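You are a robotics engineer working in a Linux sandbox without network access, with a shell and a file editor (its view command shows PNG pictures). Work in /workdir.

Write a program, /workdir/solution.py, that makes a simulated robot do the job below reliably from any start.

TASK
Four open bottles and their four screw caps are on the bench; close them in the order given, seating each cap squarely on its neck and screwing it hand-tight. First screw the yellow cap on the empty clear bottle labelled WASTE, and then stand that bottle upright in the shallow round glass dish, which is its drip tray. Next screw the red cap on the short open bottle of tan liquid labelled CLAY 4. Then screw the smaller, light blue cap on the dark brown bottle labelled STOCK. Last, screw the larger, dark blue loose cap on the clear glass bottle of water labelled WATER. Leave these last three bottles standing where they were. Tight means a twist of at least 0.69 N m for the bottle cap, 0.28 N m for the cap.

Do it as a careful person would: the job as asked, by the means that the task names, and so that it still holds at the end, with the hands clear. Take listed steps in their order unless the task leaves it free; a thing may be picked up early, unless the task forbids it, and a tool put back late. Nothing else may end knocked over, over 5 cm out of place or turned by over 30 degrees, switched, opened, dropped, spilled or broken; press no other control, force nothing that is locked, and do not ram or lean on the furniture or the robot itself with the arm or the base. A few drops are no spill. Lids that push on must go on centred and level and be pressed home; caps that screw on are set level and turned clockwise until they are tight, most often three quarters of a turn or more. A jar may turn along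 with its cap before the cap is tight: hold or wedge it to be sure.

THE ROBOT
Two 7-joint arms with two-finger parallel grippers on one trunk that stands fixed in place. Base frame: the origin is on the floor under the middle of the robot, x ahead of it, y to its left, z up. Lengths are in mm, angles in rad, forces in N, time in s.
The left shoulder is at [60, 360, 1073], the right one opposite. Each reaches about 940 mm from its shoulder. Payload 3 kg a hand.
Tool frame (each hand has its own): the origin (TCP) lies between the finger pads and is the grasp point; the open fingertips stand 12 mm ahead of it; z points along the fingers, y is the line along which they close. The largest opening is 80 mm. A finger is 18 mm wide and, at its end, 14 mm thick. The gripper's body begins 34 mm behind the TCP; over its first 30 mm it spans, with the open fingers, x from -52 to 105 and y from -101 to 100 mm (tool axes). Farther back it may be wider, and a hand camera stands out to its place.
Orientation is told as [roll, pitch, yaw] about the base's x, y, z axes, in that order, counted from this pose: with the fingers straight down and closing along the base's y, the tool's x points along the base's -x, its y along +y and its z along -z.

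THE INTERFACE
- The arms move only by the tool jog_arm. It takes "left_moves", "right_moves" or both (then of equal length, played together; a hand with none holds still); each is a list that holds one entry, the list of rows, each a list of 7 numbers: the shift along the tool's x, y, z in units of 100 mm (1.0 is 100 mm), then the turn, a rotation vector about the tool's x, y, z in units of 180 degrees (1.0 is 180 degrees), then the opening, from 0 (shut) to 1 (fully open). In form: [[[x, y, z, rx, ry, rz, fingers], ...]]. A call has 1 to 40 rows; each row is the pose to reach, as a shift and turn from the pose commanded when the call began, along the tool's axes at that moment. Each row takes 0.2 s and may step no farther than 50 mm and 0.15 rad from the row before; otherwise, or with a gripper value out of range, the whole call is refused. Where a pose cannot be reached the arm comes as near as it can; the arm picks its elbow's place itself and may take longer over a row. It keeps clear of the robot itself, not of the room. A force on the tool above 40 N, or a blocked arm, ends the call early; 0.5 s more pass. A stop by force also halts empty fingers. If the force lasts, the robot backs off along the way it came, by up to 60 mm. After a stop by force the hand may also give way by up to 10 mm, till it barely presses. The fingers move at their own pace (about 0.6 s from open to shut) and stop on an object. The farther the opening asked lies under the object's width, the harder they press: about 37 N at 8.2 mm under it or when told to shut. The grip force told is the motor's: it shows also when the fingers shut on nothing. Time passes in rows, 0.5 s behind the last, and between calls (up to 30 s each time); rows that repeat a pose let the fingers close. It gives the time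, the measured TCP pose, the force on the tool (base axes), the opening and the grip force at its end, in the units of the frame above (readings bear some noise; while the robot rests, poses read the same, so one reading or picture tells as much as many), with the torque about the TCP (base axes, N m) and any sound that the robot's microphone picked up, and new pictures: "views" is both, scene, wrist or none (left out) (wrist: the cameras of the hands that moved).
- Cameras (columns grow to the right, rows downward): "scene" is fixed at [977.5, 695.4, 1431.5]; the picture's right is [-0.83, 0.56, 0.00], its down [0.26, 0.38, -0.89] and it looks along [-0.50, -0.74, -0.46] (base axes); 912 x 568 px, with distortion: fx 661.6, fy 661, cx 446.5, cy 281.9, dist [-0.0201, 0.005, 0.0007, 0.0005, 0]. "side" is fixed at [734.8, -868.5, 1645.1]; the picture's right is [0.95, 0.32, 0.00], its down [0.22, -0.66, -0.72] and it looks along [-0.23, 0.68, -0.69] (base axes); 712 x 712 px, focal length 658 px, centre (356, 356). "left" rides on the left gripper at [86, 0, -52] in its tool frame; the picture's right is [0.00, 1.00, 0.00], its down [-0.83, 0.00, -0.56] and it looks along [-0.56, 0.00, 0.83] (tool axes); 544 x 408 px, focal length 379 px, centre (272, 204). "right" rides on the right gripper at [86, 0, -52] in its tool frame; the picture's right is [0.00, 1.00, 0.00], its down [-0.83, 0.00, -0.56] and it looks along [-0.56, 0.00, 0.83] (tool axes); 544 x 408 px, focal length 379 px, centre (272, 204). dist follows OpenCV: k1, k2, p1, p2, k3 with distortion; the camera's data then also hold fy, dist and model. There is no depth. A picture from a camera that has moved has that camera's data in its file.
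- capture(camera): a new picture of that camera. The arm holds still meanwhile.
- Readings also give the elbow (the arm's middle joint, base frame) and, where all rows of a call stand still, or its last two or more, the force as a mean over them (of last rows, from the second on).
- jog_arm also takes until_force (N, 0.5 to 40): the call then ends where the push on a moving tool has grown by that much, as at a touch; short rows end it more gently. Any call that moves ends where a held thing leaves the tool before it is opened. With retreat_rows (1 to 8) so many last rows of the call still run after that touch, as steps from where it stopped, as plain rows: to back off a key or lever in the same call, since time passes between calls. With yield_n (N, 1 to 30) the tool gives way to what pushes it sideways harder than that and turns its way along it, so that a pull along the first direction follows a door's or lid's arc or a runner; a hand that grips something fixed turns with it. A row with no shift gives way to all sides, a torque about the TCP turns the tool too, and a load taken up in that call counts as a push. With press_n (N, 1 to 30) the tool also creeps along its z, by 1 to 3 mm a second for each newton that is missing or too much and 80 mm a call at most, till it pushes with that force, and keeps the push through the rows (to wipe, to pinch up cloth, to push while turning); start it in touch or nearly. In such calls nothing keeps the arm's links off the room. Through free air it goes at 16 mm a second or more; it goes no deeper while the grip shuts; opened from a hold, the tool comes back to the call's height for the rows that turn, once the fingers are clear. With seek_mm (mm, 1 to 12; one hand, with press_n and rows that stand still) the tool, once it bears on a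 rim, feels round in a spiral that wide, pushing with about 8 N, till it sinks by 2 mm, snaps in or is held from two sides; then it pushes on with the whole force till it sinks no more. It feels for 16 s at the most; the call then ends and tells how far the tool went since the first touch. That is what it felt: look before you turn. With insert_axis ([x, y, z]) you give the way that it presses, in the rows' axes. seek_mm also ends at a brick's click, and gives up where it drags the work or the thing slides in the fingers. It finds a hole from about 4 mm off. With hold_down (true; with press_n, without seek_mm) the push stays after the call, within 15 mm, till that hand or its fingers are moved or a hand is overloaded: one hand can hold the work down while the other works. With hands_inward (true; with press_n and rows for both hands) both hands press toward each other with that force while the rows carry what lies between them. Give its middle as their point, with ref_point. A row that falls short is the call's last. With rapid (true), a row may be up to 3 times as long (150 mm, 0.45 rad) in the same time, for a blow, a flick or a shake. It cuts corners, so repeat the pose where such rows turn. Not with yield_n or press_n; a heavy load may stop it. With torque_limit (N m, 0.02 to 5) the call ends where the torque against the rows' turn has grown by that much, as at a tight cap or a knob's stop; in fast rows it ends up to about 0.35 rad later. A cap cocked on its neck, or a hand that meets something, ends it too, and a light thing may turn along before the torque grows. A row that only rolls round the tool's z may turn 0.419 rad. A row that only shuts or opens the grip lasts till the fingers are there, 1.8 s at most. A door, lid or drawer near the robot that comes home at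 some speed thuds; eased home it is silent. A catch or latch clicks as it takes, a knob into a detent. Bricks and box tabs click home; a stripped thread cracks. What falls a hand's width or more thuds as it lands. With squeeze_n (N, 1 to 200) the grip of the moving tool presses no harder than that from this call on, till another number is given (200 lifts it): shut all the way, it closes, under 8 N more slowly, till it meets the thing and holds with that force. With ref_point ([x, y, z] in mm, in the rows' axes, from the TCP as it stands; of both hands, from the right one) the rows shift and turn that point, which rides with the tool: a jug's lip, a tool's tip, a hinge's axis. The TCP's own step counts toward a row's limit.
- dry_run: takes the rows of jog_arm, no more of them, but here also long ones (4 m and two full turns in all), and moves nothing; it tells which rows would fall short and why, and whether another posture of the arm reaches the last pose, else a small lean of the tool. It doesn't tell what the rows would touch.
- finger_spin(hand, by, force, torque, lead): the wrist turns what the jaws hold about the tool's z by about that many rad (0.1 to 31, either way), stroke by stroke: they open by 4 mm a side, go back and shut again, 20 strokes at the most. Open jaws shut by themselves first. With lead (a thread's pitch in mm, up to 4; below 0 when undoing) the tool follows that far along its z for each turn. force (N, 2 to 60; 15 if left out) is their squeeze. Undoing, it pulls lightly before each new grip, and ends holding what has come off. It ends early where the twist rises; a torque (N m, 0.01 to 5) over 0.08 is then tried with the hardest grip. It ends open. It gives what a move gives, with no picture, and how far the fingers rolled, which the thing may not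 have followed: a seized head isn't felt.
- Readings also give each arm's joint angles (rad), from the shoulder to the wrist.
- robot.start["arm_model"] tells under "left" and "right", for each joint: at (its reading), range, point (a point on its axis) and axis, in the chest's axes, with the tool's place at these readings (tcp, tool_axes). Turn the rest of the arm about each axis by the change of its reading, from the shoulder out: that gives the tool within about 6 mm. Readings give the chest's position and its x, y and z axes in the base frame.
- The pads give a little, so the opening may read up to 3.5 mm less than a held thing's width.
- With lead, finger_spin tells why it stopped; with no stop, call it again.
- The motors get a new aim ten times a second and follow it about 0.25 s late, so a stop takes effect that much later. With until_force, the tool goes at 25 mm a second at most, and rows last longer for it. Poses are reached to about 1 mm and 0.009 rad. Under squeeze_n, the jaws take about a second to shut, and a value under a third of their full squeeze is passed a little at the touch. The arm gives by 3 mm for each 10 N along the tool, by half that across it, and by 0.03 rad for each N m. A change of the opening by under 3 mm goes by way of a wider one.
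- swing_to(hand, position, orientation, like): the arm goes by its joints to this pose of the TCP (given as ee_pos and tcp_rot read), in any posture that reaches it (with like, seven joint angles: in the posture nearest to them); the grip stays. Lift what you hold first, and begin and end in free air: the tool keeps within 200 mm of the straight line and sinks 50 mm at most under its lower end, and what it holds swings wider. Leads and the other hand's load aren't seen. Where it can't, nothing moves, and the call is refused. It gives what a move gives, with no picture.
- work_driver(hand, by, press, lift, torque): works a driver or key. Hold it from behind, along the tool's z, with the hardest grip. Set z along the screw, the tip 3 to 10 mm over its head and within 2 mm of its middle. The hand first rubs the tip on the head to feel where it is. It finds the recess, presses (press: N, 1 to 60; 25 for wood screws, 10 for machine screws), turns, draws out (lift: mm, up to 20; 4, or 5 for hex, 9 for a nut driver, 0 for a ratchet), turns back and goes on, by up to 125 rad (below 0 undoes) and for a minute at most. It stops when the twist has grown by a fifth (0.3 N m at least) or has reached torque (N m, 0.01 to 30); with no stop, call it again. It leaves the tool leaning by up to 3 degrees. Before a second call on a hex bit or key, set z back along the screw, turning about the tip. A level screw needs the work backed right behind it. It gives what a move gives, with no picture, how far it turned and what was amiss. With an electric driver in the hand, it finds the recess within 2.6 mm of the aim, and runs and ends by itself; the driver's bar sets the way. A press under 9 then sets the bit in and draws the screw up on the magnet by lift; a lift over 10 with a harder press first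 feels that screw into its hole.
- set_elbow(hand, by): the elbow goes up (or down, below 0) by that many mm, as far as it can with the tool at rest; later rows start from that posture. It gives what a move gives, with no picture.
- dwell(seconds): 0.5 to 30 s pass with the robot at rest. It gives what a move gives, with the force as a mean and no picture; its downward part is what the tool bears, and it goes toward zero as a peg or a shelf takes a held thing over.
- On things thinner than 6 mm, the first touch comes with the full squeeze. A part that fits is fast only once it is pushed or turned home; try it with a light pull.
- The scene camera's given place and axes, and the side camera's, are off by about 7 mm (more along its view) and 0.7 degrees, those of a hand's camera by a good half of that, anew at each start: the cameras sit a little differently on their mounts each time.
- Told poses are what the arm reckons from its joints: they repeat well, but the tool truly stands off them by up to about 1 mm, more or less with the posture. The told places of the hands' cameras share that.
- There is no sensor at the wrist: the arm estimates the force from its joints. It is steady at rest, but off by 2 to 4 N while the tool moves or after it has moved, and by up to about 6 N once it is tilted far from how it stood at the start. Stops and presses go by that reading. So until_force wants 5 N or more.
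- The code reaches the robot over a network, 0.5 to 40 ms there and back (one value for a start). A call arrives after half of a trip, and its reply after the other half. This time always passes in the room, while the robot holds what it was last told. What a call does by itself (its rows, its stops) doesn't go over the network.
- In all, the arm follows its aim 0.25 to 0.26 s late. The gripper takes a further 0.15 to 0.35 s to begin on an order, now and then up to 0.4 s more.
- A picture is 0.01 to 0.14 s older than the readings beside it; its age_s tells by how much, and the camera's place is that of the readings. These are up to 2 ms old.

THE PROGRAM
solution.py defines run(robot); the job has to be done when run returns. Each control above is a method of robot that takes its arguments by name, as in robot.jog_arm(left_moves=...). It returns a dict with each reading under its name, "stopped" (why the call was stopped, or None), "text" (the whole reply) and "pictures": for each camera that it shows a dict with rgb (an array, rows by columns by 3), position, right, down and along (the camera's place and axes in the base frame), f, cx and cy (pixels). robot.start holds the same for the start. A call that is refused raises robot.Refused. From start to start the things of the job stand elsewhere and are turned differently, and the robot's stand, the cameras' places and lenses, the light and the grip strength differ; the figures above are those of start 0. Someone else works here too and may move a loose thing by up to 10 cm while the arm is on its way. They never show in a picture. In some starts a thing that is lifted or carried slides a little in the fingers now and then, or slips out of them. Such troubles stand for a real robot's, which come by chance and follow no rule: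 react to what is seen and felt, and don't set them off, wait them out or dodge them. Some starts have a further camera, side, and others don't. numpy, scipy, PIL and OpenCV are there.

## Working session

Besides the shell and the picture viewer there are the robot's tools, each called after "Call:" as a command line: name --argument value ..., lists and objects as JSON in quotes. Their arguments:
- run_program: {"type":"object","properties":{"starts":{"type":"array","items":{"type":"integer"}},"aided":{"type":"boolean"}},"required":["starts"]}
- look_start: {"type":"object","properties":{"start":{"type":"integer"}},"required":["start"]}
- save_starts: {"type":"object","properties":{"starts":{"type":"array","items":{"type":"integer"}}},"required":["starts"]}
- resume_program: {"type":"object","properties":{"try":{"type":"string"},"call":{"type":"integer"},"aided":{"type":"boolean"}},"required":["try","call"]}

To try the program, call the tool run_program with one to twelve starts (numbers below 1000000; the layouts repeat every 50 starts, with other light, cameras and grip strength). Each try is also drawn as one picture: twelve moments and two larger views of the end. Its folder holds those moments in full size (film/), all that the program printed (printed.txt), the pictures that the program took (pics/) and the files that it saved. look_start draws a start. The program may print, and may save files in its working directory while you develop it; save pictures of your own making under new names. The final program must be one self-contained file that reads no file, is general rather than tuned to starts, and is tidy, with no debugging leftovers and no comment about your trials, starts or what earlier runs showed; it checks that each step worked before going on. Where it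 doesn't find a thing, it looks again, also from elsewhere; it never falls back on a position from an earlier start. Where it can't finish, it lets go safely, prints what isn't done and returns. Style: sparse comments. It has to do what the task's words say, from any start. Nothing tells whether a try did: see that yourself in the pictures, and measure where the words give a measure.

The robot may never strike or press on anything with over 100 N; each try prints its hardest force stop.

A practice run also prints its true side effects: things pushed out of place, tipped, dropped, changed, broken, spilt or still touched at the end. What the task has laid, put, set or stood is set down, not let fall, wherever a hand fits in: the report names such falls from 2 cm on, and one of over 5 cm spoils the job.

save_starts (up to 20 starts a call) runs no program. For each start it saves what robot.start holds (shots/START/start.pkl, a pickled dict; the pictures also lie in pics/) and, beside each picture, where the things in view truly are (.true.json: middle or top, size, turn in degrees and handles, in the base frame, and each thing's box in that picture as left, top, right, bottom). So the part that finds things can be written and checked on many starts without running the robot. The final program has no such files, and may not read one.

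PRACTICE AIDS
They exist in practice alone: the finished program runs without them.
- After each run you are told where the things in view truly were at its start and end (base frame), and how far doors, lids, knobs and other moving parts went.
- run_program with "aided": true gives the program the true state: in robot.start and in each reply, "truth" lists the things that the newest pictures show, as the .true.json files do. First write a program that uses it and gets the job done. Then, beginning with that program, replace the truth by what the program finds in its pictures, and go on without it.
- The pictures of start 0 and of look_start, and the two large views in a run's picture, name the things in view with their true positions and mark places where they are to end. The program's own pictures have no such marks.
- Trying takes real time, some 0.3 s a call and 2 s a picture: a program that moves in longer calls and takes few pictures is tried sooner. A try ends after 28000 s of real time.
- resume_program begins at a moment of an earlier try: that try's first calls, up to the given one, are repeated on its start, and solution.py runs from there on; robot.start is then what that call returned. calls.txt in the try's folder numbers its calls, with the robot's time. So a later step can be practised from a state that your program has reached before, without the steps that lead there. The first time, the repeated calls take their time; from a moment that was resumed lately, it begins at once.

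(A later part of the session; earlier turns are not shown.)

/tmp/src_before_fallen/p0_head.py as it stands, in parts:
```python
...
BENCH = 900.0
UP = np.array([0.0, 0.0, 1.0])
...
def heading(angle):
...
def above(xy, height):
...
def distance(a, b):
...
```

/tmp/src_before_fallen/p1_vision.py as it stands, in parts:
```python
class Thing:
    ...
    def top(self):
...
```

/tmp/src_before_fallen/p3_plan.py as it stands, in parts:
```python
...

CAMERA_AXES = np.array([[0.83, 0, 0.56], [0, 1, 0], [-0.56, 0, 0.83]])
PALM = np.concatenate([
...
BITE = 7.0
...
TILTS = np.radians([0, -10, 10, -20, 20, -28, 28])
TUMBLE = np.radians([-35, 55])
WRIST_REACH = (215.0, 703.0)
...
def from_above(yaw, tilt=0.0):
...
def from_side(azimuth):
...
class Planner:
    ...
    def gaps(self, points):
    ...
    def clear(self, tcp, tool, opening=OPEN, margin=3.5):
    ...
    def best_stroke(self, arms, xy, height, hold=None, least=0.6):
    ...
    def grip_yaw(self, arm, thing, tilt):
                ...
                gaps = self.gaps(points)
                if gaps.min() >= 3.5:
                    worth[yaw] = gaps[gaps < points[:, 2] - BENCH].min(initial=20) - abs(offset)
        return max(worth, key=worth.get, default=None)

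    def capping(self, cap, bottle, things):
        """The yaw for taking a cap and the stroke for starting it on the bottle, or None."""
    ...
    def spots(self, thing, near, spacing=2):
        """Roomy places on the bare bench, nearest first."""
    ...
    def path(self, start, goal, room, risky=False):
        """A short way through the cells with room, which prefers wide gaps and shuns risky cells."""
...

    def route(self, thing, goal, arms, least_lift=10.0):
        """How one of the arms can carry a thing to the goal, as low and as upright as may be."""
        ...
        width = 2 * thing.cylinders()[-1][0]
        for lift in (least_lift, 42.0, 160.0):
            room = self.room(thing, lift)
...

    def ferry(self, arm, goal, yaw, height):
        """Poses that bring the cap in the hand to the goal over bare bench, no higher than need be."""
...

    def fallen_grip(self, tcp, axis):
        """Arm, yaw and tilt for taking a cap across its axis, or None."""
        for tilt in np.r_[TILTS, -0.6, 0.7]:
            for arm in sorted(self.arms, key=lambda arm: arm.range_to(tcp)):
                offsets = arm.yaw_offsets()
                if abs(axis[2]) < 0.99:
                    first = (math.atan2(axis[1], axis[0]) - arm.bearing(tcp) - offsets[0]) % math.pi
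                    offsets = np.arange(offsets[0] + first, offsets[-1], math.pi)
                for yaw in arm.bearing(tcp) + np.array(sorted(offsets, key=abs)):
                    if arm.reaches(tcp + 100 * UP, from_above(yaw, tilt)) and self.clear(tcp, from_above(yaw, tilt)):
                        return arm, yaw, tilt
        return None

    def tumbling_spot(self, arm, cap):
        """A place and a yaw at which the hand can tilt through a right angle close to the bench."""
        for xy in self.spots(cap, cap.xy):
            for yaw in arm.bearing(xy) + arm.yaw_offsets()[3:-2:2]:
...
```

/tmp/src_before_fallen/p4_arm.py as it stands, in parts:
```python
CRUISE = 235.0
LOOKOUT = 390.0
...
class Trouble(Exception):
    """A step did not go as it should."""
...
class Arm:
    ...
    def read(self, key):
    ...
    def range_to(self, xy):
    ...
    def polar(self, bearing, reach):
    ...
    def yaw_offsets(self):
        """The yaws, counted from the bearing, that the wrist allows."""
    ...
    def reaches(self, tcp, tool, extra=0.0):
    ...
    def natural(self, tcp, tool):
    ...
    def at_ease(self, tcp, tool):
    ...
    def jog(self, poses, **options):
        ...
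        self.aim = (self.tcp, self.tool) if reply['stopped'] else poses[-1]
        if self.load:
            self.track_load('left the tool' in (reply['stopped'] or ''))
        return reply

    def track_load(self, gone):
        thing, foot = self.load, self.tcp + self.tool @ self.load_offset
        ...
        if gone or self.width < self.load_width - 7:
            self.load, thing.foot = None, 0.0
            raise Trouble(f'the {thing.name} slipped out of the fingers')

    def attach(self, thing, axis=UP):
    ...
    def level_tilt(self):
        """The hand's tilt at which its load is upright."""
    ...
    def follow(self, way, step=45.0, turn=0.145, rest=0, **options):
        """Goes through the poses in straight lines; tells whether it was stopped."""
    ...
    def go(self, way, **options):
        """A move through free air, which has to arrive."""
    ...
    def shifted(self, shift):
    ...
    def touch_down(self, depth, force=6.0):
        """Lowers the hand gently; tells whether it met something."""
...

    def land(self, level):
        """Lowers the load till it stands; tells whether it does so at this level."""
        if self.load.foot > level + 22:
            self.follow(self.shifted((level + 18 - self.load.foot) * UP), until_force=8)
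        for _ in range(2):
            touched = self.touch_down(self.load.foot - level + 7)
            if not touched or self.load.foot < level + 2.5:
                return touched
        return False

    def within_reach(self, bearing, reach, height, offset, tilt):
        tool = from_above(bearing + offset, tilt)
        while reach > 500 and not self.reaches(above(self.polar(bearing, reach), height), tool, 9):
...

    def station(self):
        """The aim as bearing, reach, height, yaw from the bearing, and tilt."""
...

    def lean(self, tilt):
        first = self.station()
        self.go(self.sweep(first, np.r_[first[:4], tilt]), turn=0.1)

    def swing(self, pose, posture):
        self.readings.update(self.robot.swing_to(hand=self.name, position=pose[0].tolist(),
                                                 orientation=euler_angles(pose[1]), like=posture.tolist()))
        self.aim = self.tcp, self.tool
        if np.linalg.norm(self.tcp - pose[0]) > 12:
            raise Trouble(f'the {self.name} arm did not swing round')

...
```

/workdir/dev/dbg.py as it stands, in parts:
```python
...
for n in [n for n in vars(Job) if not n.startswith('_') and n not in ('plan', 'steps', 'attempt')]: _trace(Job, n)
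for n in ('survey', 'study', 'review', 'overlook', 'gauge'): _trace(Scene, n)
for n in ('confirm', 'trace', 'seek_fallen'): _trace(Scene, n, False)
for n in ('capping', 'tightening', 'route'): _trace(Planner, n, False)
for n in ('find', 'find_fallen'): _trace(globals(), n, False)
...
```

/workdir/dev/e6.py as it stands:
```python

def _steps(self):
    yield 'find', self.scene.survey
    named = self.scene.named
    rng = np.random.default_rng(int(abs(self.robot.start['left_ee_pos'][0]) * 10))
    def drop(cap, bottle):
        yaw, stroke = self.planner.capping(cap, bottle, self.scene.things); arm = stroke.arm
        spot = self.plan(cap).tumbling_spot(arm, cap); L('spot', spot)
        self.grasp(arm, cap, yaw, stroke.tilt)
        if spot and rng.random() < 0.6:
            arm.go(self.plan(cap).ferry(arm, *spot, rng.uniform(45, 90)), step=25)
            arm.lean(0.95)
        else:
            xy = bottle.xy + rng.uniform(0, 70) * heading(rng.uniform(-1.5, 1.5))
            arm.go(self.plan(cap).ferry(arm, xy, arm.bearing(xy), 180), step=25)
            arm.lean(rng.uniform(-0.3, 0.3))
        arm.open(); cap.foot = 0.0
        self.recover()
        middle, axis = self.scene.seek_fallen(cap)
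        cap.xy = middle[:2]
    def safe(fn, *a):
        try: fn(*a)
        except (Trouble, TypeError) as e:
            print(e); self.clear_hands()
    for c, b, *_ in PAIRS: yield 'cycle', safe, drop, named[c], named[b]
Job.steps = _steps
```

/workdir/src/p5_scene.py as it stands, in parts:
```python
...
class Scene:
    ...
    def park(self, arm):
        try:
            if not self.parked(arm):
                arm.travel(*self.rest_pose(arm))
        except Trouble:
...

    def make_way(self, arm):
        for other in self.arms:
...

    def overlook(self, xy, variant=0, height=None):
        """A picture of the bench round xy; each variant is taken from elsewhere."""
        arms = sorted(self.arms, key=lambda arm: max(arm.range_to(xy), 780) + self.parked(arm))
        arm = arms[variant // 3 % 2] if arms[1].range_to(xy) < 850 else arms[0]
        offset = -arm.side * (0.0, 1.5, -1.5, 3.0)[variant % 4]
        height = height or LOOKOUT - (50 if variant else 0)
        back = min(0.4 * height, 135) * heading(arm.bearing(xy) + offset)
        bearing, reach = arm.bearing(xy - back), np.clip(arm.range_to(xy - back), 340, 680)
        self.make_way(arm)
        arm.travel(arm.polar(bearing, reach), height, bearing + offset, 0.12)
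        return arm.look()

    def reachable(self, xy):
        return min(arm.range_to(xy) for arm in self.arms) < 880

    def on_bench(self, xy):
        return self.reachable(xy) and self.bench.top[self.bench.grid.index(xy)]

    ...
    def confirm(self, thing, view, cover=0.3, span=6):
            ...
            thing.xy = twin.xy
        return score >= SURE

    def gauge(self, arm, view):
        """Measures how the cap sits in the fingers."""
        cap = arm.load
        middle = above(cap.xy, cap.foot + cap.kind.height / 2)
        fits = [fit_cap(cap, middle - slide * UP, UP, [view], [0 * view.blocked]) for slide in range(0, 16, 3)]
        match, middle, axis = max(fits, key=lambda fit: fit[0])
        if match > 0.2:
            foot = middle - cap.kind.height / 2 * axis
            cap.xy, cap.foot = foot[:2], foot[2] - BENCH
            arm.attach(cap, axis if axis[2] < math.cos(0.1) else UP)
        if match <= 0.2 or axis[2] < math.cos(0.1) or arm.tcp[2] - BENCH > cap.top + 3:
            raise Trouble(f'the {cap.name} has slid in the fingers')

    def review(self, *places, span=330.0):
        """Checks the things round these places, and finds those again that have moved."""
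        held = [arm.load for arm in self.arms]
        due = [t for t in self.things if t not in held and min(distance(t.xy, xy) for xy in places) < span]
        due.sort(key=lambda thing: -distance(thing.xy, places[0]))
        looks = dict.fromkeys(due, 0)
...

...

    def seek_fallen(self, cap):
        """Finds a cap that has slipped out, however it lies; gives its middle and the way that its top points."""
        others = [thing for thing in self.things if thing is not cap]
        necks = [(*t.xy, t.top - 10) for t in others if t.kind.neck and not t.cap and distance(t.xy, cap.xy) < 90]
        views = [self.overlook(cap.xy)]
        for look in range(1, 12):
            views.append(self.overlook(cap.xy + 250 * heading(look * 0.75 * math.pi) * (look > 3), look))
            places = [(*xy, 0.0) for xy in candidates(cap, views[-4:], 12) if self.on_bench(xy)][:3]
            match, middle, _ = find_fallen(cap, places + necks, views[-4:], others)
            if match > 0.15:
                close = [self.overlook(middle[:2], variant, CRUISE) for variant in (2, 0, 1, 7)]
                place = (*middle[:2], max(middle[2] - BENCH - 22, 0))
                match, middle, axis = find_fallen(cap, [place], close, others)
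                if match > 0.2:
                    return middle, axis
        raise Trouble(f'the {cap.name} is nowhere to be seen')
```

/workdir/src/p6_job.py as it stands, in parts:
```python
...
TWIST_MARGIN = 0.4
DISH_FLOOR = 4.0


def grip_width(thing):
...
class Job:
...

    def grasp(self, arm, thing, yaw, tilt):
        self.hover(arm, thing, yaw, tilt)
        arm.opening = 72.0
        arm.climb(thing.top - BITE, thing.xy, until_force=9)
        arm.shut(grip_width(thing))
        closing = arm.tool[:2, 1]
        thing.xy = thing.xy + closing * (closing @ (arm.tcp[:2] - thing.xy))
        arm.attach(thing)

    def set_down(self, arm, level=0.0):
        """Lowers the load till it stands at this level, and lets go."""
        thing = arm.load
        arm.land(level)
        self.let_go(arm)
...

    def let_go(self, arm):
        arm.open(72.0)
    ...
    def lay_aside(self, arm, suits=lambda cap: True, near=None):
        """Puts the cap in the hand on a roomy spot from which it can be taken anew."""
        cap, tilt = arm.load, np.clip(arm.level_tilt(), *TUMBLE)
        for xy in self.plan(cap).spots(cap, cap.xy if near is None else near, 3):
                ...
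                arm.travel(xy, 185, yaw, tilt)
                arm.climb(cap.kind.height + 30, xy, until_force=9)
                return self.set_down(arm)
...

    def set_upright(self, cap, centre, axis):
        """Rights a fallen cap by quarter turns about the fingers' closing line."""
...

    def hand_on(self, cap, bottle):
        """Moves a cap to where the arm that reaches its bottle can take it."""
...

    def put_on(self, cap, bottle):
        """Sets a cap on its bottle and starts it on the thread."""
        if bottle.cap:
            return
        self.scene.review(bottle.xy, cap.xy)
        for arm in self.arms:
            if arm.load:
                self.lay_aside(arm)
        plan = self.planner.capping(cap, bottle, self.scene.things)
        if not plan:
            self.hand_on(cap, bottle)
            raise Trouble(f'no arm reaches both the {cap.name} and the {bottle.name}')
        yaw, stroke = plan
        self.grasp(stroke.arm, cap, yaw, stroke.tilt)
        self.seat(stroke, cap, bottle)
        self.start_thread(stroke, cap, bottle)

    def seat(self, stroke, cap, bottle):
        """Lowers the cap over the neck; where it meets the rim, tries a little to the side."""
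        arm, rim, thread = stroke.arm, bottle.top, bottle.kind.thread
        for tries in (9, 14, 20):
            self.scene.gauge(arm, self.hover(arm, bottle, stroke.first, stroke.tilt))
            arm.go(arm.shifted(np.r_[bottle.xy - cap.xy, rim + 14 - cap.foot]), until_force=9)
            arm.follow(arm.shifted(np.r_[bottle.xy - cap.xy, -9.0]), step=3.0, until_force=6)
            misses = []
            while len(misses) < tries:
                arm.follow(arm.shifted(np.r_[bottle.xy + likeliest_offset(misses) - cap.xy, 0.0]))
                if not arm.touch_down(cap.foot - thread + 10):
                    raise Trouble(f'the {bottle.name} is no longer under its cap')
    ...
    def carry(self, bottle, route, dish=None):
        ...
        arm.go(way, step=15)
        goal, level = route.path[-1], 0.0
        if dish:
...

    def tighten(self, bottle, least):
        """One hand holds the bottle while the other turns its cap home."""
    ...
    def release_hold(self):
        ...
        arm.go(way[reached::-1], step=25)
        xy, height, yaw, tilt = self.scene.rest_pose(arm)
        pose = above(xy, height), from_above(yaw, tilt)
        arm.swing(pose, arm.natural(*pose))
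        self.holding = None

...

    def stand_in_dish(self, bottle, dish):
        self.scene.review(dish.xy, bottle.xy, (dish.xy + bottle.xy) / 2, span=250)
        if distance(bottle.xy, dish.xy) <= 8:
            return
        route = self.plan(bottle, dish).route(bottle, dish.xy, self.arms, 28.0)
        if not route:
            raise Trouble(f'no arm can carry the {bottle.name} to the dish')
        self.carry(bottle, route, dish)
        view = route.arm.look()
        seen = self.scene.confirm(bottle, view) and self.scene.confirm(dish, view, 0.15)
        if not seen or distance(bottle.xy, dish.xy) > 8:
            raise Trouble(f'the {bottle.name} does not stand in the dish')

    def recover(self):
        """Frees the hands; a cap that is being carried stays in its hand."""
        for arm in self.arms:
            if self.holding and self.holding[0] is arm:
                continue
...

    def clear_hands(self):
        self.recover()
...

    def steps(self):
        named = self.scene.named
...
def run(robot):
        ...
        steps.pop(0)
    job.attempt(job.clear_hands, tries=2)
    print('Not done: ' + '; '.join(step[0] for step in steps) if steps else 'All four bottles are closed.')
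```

```bash
cd /workdir && cat > dev/ed.py <<'EOF'
def sub(f, *pairs):
    s=open(f).read()
    for a,b in zip(pairs[::2],pairs[1::2]):
        if s.count(a)!=1: print('NOT APPLIED',f,s.count(a),repr(a[:70])); continue
        s=s.replace(a,b)
    open(f,'w').write(s)
def between(f,a,b,new):
    s=open(f).read()
    try: i=s.index(a); j=s.index(b,i+1) if b else len(s)
    except ValueError: print('NOT APPLIED',f,a,b); return
    open(f,'w').write(s[:i]+new+s[j:])
EOF
python3 - <<'EOF'
exec(open('dev/ed.py').read())
sub('src/p3_plan.py','''CAMERA_AXES = np''','''CAMERA_PLACE = np.array([86.0, 0.0, -52.0])
CAMERA_AXES = np''')
sub('src/p3_plan.py','TUMBLE = np.radians([-35, 55])','STEEPEST = np.radians([-33, 45])',
'''                if gaps.min() >= 3.5:
                    worth''','''                if gaps.min() >= 3.5 and (abs(tilt) < 0.5 or arm.at_ease(tcp, tool)):
                    worth''')
between('src/p3_plan.py','    def fallen_grip',None,'''    def fallen_grip(self, tcp, axis):
        """Arm, yaw and tilt for taking a cap across its axis and as squarely as may be, or None."""
        worth = {}
        for arm in self.arms:
            offsets = arm.yaw_offsets()
            if abs(axis[2]) < 0.99:
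                first = (math.atan2(axis[1], axis[0]) - arm.bearing(tcp) - offsets[0]) % math.pi
                offsets = np.arange(offsets[0] + first, offsets[-1], math.pi)
            for offset in offsets:
                yaw = arm.bearing(tcp) + offset
                for tilt in np.r_[TILTS, STEEPEST]:
                    tool = from_above(yaw, tilt)
                    if arm.reaches(tcp + 60 * UP, tool) and self.clear(tcp, tool, 72) and arm.at_ease(tcp, tool):
                        worth[arm, yaw, tilt] = -tool[:, 2] @ axis - abs(offset) / 200 - arm.range_to(tcp) / 8000
        return max(worth, key=worth.get, default=None)
''')
sub('src/p4_arm.py','''            self.load, thing.foot = None, 0.0
''','''            self.load, thing.foot, thing.fallen = None, 0.0, not thing.kind.neck
''','''    def swing(self, pose, posture):
''','''    def swing(self, pose, posture=None):
        posture = self.natural(*pose) if posture is None else posture
''','''        if np.linalg.norm(self.tcp - pose[0]) > 12:
            raise Trouble(f'the {self.name} arm did not swing round')''','''        if self.load:
            self.track_load()
        if np.linalg.norm(self.tcp - pose[0]) > 12:
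            raise Trouble(f'the {self.name} arm did not swing round')''','def track_load(self, gone):','def track_load(self, gone=False):',
'''        pose = above(xy, height), from_above(yaw, tilt)
        self.swing(pose, self.natural(*pose))
''','''        self.swing((above(xy, height), from_above(yaw, tilt)))
''','''    def lean(self, tilt):
        first = self.station()
        self.go(self.sweep(first, np.r_[first[:4], tilt]), turn=0.1)

''','')
between('src/p5_scene.py','    def overlook','    def reachable','''    def overlook(self, xy, variant=0, height=None):
        """A picture of the bench round xy; each variant is taken from elsewhere."""
        arms = sorted(self.arms, key=lambda arm: max(arm.range_to(xy), 780) + self.parked(arm))
        arm = arms[variant // 4 % 2] if arms[1].range_to(xy) < 850 else arms[0]
        offset, tilt = ((0.0, 0.12), (1.5, 0.12), (-1.5, 0.12), (3.0, 0.5))[variant % 4]
        offset, height = -arm.side * offset, height or LOOKOUT - (50 if variant else 0)
        eye, sight = np.array([CAMERA_PLACE, CAMERA_AXES[2]]) @ from_above(arm.bearing(xy) + offset, tilt).T
        place = xy - (eye - sight * (height + eye[2] - 35) / sight[2])[:2]
        bearing, reach = arm.bearing(place), np.clip(arm.range_to(place), 300 + 340 * tilt, 640 + 340 * tilt)
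        self.make_way(arm)
        try:
            arm.travel(arm.polar(bearing, reach), height, bearing + offset, tilt)
        except Trouble:
            self.park(arm)
        return arm.look()

''')
sub('src/p5_scene.py','''    def make_way''','''    def swing_back(self, arm):
        xy, height, yaw, tilt = self.rest_pose(arm)
        arm.swing((above(xy, height), from_above(yaw, tilt)))

    def make_way''','''        try:
            if not self.parked(arm):''','''        if arm.tool[2, 2] > -0.6:
            return self.swing_back(arm)
        try:
            if not self.parked(arm):''',
'''        held = [arm.load for arm in self.arms]
        due = [t for t in self.things if t not in held and min(distance(t.xy, xy) for xy in places) < span]
''','''        due = [t for t in self.things if min(distance(t.xy, xy) for xy in places) < span
               and not (t.fallen or t.occupied or any(t is arm.load for arm in self.arms))]
''')
between('src/p5_scene.py','    def seek_fallen',None,'''    def seek_fallen(self, cap):
        """Finds a cap that has slipped out, however it lies; gives its middle and the way that its top points."""
        others = [thing for thing in self.things if thing is not cap]
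        necks = [(t.xy, level) for t in others if t.kind.neck and not t.cap and distance(t.xy, cap.xy) < 90
                 for level in (t.kind.thread, t.top)]
        views = [self.overlook(cap.xy)]
        for look in (1, 3, 2, *range(4, 12)):
            views.append(self.overlook(cap.xy + 250 * heading(look * 0.75 * math.pi) * (look > 3), look))
            places = [(xy, 0.0) for some in (views[-4:], views[-1:]) for xy in candidates(cap, some, 4)
                      if self.on_bench(xy)]
            match, middle, _ = find_fallen(cap, places + necks, views[-4:], others)
            if match > 0.13:
                close = [self.overlook(middle[:2], variant, CRUISE) for variant in (2, 0, 1, 3)]
                match, middle, axis = find_fallen(cap, [(middle[:2], 0.0)] + necks, close, others)
                if match > 0.25:
                    return middle, axis
        raise Trouble(f'the {cap.name} is nowhere to be seen')
''')
sub('src/p6_job.py','np.clip(arm.level_tilt(), *TUMBLE)','np.clip(arm.level_tilt(), *STEEPEST)','''        xy, height, yaw, tilt = self.scene.rest_pose(arm)
        pose = above(xy, height), from_above(yaw, tilt)
        arm.swing(pose, arm.natural(*pose))
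''','''        self.scene.swing_back(arm)
''','''arm.climb(cap.kind.height + 30, xy''','''arm.climb(cap.kind.height + 35, xy''')
between('src/p6_job.py','    def set_upright','    def hand_on','''    def retrieve(self, cap, bottle):
        """Sees to it that a cap that has slipped out is upright again, on the bench or on its neck."""
        for _ in range(4):
            middle, axis = self.scene.seek_fallen(cap)
            upper = axis if axis[2] > -0.3 else -axis
            foot = middle - cap.kind.height / 2 * upper
            cap.xy, cap.foot = foot[:2], foot[2] - BENCH
            on_neck = distance(cap.xy, bottle.xy) < 4 and cap.foot < bottle.kind.thread + 5
            if axis[2] > 0.985 and (cap.foot < 7 or on_neck):
                cap.fallen = False
                return
            tcp = middle + axis * axis[2] * (cap.kind.height / 2 - BITE)
            grip = self.plan(cap).fallen_grip(tcp, upper)
            if not grip:
                raise Trouble(f'no hand fits round the {cap.name}')
            arm, yaw, tilt = grip
            self.scene.make_way(arm)
            arm.travel(tcp, 205, yaw, tilt)
            self.grip(arm, cap, tcp, upper)
            arm.climb(185, step=25)
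            if axis @ arm.tool[:, 2] > 0.8:
                arm = self.turn_over(arm)
            self.lay_aside(arm, near=middle[:2])
        raise Trouble(f'the {cap.name} does not come to lie upright')

    def turn_over(self, giver):
        """Passes a cap that is held by its open end to the other hand, which takes it by its top."""
        cap, taker = giver.load, next(arm for arm in self.arms if arm is not giver)
        tool = from_side(-giver.side * math.pi / 2) @ Rot.from_euler('y', giver.level_tilt()).as_matrix()
        facing = from_side(giver.side * math.pi / 2) @ Rot.from_euler('z', taker.side * math.pi / 2).as_matrix()
        ahead = facing[:, 2]
        self.scene.park(giver)
        giver.swing((above((560, 0), LOOKOUT), tool))
        tcp = above(cap.xy, cap.foot) + BITE * ahead
        taker.open()
        taker.swing((tcp - 80 * ahead, facing))
        try:
            taker.go([(tcp, facing)], step=15, until_force=9)
            taker.shut(grip_width(cap))
            giver.open()
            foot = tcp + (cap.kind.height - BITE) * ahead
            cap.xy, cap.foot = foot[:2], foot[2] - BENCH
            taker.attach(cap, -ahead)
        finally:
            if not taker.load:
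                taker.open()
            giver.go(giver.shifted(110 * ahead), step=25)
        self.scene.park(giver)
        self.scene.park(taker)
        return taker

''')
between('src/p6_job.py','    def put_on','    def seat','''    def put_on(self, cap, bottle):
        """Sets a cap on its bottle and starts it on the thread."""
        if bottle.cap:
            return
        self.scene.review(bottle.xy, cap.xy)
        self.empty_hands()
        if cap.fallen:
            self.retrieve(cap, bottle)
        if cap.foot > 50:
            return self.start_in_place(cap, bottle)
        plan = self.planner.capping(cap, bottle, self.scene.things)
        if not plan:
            self.hand_on(cap, bottle)
            raise Trouble(f'no arm reaches both the {cap.name} and the {bottle.name}')
        yaw, stroke = plan
        self.grasp(stroke.arm, cap, yaw, stroke.tilt)
        self.seat(stroke, cap, bottle)
        self.start_thread(stroke, cap, bottle)

    def start_in_place(self, cap, bottle):
        stroke = self.plan(cap, bottle).best_stroke(self.arms, bottle.xy, bottle.kind.height)
        if not stroke:
            raise Trouble(f'no hand fits round the {cap.name}')
        self.grasp(stroke.arm, cap, stroke.first, stroke.tilt)
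        stroke.arm.touch_down(8)
        self.start_thread(stroke, cap, bottle)

''')
between('src/p6_job.py','    def grasp','    def set_down','''    def grasp(self, arm, thing, yaw, tilt):
        self.hover(arm, thing, yaw, tilt)
        self.grip(arm, thing, above(thing.xy, thing.top - BITE))

    def grip(self, arm, thing, tcp, axis=UP):
        arm.opening = 72.0
        arm.climb(tcp[2] - BENCH, tcp, until_force=9)
        arm.shut(grip_width(thing))
        closing = arm.tool[:2, 1]
        thing.xy = thing.xy + closing * (closing @ (arm.tcp[:2] - thing.xy))
        arm.attach(thing, axis)

''')
between('src/p6_job.py','    def clear_hands','    def steps','''    def empty_hands(self):
        for arm in self.arms:
            if arm.load:
                self.lay_aside(arm)

    def withdraw(self):
        self.recover()
        self.empty_hands()
        self.recover()

''')
sub('src/p6_job.py','job.attempt(job.clear_hands, tries=2)','job.attempt(job.withdraw, tries=2)')
EOF
cat > dev/gb.py <<'EOF'
exec(open('dev/lv.py').read().split("if __name__")[0])
for r in sorted(glob.glob('runs/01[01]_*')):
    D=pickle.load(open(r+'/views.pkl','rb'));ns=[d['n'] for d in D['views'] if d['load'] and 'bottle' in d['load']][:2]
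    if not ns: continue
    V,_=load(r[5:],ns)
    for v in V.values():
        b=v.T[v.d['load']];cap=b.cap;mid=above(b.xy,b.top-cap.kind.height/2)
        m,p,ax=max([fit_cap(cap,mid-s*UP,UP,[v],[0*v.blocked]) for s in range(0,16,3)],key=lambda f:f[0])
        T=[t for t in v.d['truth'] if t['name']=='waste bottle']
        al=list(v.T.values())
        print(r[5:],v.d['n'],'%.2f'%m,p-mid,ax*127,T and (np.array(T[0]['centre'])-above(b.xy,b.foot+70),T[0]['tilt']),'dish',np.array(belief(v.T['dish'],[v],al)),'tilt %.0f'%math.degrees(math.asin(v.d['tool'][2,0])))
EOF
OMP_NUM_THREADS=1 python3 dev/gb.py
```

```text
010_start0 152 0.46 [ 0.33 -0.3   1.9 ] [ -0.96  -0.46 127.  ] (array([-0.26, -0.04,  0.2 ]), 1) dish [0.56 0.64] tilt 0
010_start11 115 0.47 [1.05 0.4  0.31] [ -0.2    1.09 127.  ] (array([ 1.12, -0.54,  0.  ]), 0) dish [0.57 0.31] tilt 0
010_start12 122 0.45 [ 0.65  0.33 -1.34] [  3.     0.39 126.96] (array([-0.34,  0.21, -0.2 ]), 0) dish [0.56 0.81] tilt 0
010_start13 134 0.45 [-0.48 -0.68  0.09] [ -1.04  -3.12 126.96] (array([-0.78, -0.75,  0.2 ]), 0) dish [0.58 0.85] tilt -0
010_start2 120 0.48 [-0.22 -0.06  0.06] [  0.22  -1.06 127.  ] (array([-0.  ,  0.36, -0.2 ]), 0) dish [0.57 0.65] tilt -0
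010_start8 119 0.39 [ 0.33 -0.49  0.16] [ -1.58  -1.97 126.97] (array([-0.47,  1.23,  0.5 ]), 0) dish [0.57 0.79] tilt 0
011_start10 132 0.45 [-1.55  0.56  2.39] [ -3.34   1.09 126.95] (array([ 0.15,  0.03, -0.2 ]), 0) dish [0.57 0.52] tilt 0
011_start14 136 0.46 [ 1.11  0.33 -0.22] [  2.17   0.32 126.98] (array([ 0.23,  0.39, -0.31]), 1) dish [0.54 0.63] tilt 0
011_start15 128 0.65 [ 0.15 -0.12  1.01] [ -1.18   0.1  126.99] (array([-0.46, -0.04, -0.3 ]), 0) dish [0.24 0.75] tilt -10
011_start16 123 0.64 [-0.3  -0.26  1.6 ] [ -3.37   0.19 126.96] (array([-0.12,  0.29, -0.2 ]), 0) dish [0.22 0.87] tilt -10
011_start17 148 0.59 [-0.15  0.22  0.35] [  0.26   0.86 127.  ] (array([-0.01,  0.82, -0.1 ]), 1) dish [0.57 0.88] tilt -0
011_start18 114 0.39 [-0.45 -0.02  1.18] [ -5.05  -1.85 126.89] (array([ 0.2 ,  0.77, -0.3 ]), 0) dish [0. 0.] tilt -28
011_start18 132 0.49 [-0.94 -0.31  0.74] [ -3.06  -1.22 126.96] (array([-1.16, -0.02,  0.  ]), 0) dish [0. 0.] tilt -28
011_start19 146 0.50 [ 0.38 -0.48  0.43] [  0.6   -1.54 126.99] (array([ 0.56,  0.29, -0.  ]), 0) dish [0.56 0.76] tilt -0
011_start20 119 0.53 [ 0.67  0.67 -0.05] [  0.68   1.45 126.99] (array([-0.52,  0.22,  0.  ]), 0) dish [0.64 0.86] tilt 0
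011_start21 119 0.58 [-0.11  0.09  0.08] [  0.68  -0.38 127.  ] (array([-0.31, -0.53,  0.4 ]), 0) dish [0.58 0.83] tilt -0
011_start22 125 0.52 [0.82 0.47 0.43] [  0.23   2.47 126.98] (array([ 0.14, -0.02,  0.5 ]), 0) dish [0.56 0.86] tilt 0
011_start23 121 0.48 [0.27 0.27 0.21] [  0.83   0.71 127.  ] (array([-0.14,  0.09, -0.3 ]), 0) dish [0.57 0.79] tilt 0
011_start6 143 0.60 [ 0.8   0.31 -0.01] [  1.48   0.09 126.99] (array([0.57, 1.1 , 0.2 ]), 0) dish [0.57 0.8 ] tilt 0
```

```bash
cd /workdir && grep -h "TRUE petri\|confirm dish" runs/010_start11/log.txt | cut -c1-170 | head -12; OMP_NUM_THREADS=1 python3 dev/lv.py 3 010_start11:115 011_start10:132 011_start16:123,455; grep -h "confirm dish.*0.15" runs/01[01]_*/log.txt | grep -c True;  grep "confirm dish.*0.15" runs/01[01]_*/log.txt | grep False | cut -c1-60
```

```text
  3 t=   5.4         TRUE petri dish (608.0, -504.0, 907.0) 88.0 0 [900.0, 914.0]
104 t= 215.6   = confirm dish@[ 605.55 -503.49]^0.0 view104 0.50 -> False dish@[ 605.55 -503.49]^0.0
107 t= 221.5   = confirm dish@[ 605.55 -503.49]^0.0 view107 0.50 -> True dish@[ 605.38 -504.77]^0.0
115 t= 244.1   = confirm dish@[ 605.38 -504.77]^0.0 view115 0.15 -> True dish@[ 606.8  -502.96]^0.0
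122 t= 252.9   = confirm dish@[ 606.8  -502.96]^0.0 view122 0.15 -> True dish@[ 606.82 -502.59]^0.0
264 t= 557.4   = confirm dish@[ 606.82 -502.59]^0.0 view264 0.50 -> True dish@[ 605.14 -503.73]^0.0
297 t= 608.1   = confirm dish@[ 605.14 -503.73]^0.0 view297 0.50 -> True dish@[ 605.04 -503.78]^0.0
346 t= 711.0   = confirm dish@[ 605.04 -503.78]^0.0 view346 0.50 -> True dish@[ 605.   -503.75]^0.0
34
runs/011_start18/log.txt:114 t= 235.1   = confirm dish@[ 760
runs/011_start18/log.txt:132 t= 285.4   = confirm dish@[ 760
runs/011_start18/log.txt:151 t= 336.6   = confirm dish@[ 761
runs/011_start18/log.txt:170 t= 386.4   = confirm dish@[ 761
runs/011_start18/log.txt:187 t= 434.7   = confirm dish@[ 761
runs/011_start18/log.txt:205 t= 485.8   = confirm dish@[ 761
```

View /workdir/v/m.png

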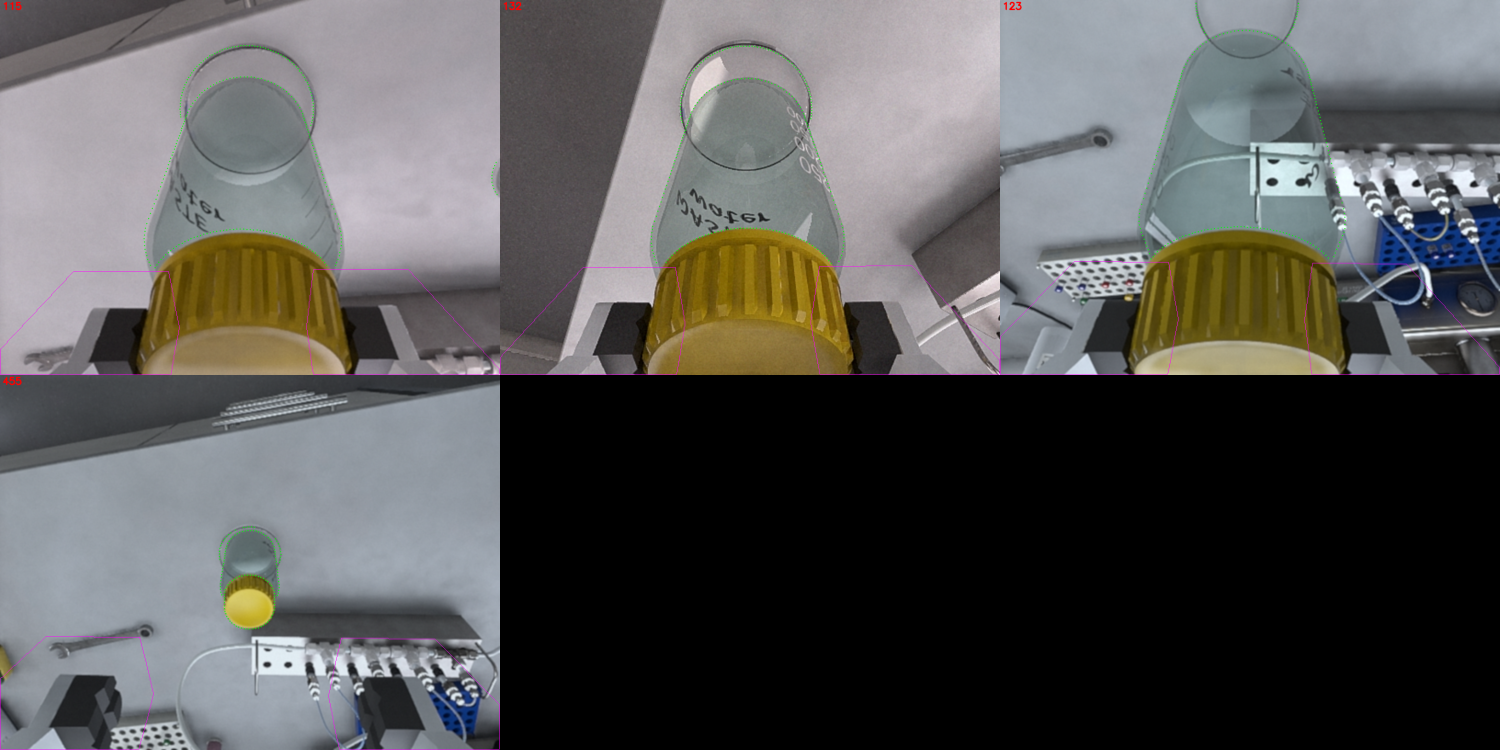

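```bash
cd /workdir && python3 - <<'EOF'
exec(open('dev/ed.py').read())
between('src/p5_scene.py','    def gauge','    def review','''    def gauge(self, arm, view):
        """Measures how the load's cap sits in the fingers; tells whether it is still level and firmly held."""
        load = arm.load
        cap = load.cap or load
        middle = above(load.xy, load.top - cap.kind.height / 2)
        fits = [fit_cap(cap, middle - slide * UP, UP, [view], [0 * view.blocked]) for slide in range(0, 16, 3)]
        match, middle, axis = max(fits, key=lambda fit: fit[0])
        if match <= 0.2:
            return False
        level = axis[2] > math.cos(0.06 if load.cap else 0.1)
        foot = middle - cap.kind.height / 2 * axis - load.cap_level * (UP if level else axis)
        load.xy, load.foot = foot[:2], foot[2] - BENCH
        arm.attach(load, UP if level else axis)
        return level and arm.tcp[2] - BENCH < load.top + 3

''')
between('src/p4_arm.py','    def land','    def within_reach','''    def land(self, level):
        """Lowers the load till it stands; tells whether it does so at this level."""
        level += self.load.kind.radius * np.linalg.norm((self.tool @ self.load_axis)[:2])
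        if self.load.foot > level + 22:
            self.follow(self.shifted((level + 18 - self.load.foot) * UP), until_force=8)
        for leeway in (2.5, 5.5):
            touched = self.touch_down(self.load.foot - level + 9)
            if not touched or self.load.foot < level + leeway:
                return touched
        return False

''')
sub('src/p6_job.py','''            self.scene.gauge(arm, self.hover(arm, bottle, stroke.first, stroke.tilt))
''','''            if not self.scene.gauge(arm, self.hover(arm, bottle, stroke.first, stroke.tilt)):
                raise Trouble(f'the {cap.name} has slid in the fingers')
''')
between('src/p6_job.py','    def set_down','    def let_go','''    def set_down(self, arm):
        arm.land(0.0)
        arm.load.foot = 0.0
        self.let_go(arm)

''')
between('src/p6_job.py','        goal, level = route.path[-1], 0.0','    def tighten','''        if route.lift > DISH_LIFT:
            arm.climb(height - route.lift + DISH_LIFT, route.path[-1], until_force=9)
        view = arm.look()
        self.scene.gauge(arm, view)
        if not dish:
            arm.follow(arm.shifted(np.r_[route.path[-1] - bottle.xy, 0.0]), step=5)
            return self.set_down(arm)
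        if self.scene.confirm(dish, view, 0.15) is not False:
            arm.follow(arm.shifted(np.r_[dish.xy - bottle.xy, 0.0]), step=5)
            if arm.land(DISH_FLOOR):
                bottle.foot = DISH_FLOOR
                return self.let_go(arm)
        arm.go(way[::-1], step=15)
        arm.climb(height - route.lift + DISH_LIFT, route.path[0], until_force=9)
        raise Trouble('the dish is no longer where it was')

''')
between('src/p6_job.py','    def stand_in_dish','    def recover','''    def stand_in_dish(self, bottle, dish):
        self.scene.review(bottle.xy, span=20)
        if distance(bottle.xy, dish.xy) > 9:
            dish.occupied = False
            self.scene.review(dish.xy, bottle.xy, (dish.xy + bottle.xy) / 2, span=250)
            route = self.plan(bottle, dish).route(bottle, dish.xy, self.arms, DISH_LIFT)
            if not route:
                raise Trouble(f'no arm can carry the {bottle.name} to the dish')
            self.carry(bottle, route, dish)
            dish.occupied = self.scene.shows_inside(bottle, dish, route.arm.look())
        views = (self.scene.overlook(dish.xy, variant, CRUISE) for variant in range(4))
        dish.occupied = dish.occupied or any(self.scene.shows_inside(bottle, dish, view) for view in views)
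        if not dish.occupied:
            self.scene.review(dish.xy, span=20)
            raise Trouble(f'the {bottle.name} is not seen to stand in the dish')

''')
sub('src/p6_job.py','DISH_FLOOR = 4.0\n','DISH_FLOOR = 4.0\nDISH_LIFT = 32.0\n')
sub('src/p3_plan.py','least_lift=10.0','least_lift=17.0','(least_lift, 42.0, 160.0)','(least_lift, 46.0, 165.0)')
sub('src/p5_scene.py','''    def gauge''','''    def shows_inside(self, bottle, dish, view):
        return bool(self.confirm(bottle, view) and self.confirm(dish, view, 0.15) and distance(bottle.xy, dish.xy) <= 9)

    def gauge''','return score >= SURE','return bool(score >= SURE)')
sub('dev/dbg.py',"('confirm', 'trace', 'seek_fallen')","('confirm', 'trace', 'seek_fallen', 'gauge')",", 'overlook', 'gauge')",", 'overlook')","('capping', 'tightening', 'route')","('capping', 'tightening', 'route', 'fallen_grip')")
open('dev/e7.py','w').write('''

def _steps(self):
    yield 'find', self.scene.survey
    named = self.scene.named
    rng = np.random.default_rng(int(abs(self.robot.start['left_ee_pos'][0]) * 10))
    modes = list(rng.permutation(['side', 'high', 'high', 'neck']))
    def drop(cap, bottle, mode):
        self.scene.review(bottle.xy, cap.xy, span=100)
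        yaw, stroke = self.planner.capping(cap, bottle, self.scene.things); arm = stroke.arm
        self.grasp(arm, cap, yaw, stroke.tilt)
        if mode == 'side':
            xy = self.plan(cap).spots(cap, cap.xy + [60, 0])[0]
            arm.travel(xy, 185, arm.bearing(xy) - arm.side * 3, 0.95)
            z = 185
            while z > 60 and self.planner.clear(above(xy, z - 10), arm.tool): z -= 10
            arm.climb(z)
        elif mode == 'high':
            xy = bottle.xy + rng.uniform(30, 70) * heading(rng.uniform(-3, 3))
            arm.go(self.plan(cap).ferry(arm, xy, arm.bearing(xy), 180), step=25)
        else:
            self.scene.gauge(arm, self.hover(arm, bottle, stroke.first, stroke.tilt))
            arm.go(arm.shifted(np.r_[bottle.xy - cap.xy + rng.choice([0, 0, 3, 6]) * heading(1), bottle.top + 5 - cap.foot]), until_force=9)
        arm.open(); cap.foot = 0.0; cap.fallen = True
        self.recover()
    def safe(fn, *a):
        try: fn(*a)
        except (Trouble, TypeError) as e:
            print(e); self.withdraw()
    def fix(cap, bottle, mode):
        print(_S['n'], cap.name, mode, self.attempt(self.put_on if mode == 'neck' else lambda c, b: (self.empty_hands(), self.retrieve(c, b)), cap, bottle, tries=1 + (mode == 'neck')))
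        self.withdraw()
    for (c, b, *_), mode in zip(PAIRS, modes):
        yield 'cycle', safe, drop, named[c], named[b], mode
        yield 'fix', fix, named[c], named[b], mode
Job.steps = _steps
''')
EOF
./build.sh dbg e7
```

```text
1887 solution.py
```

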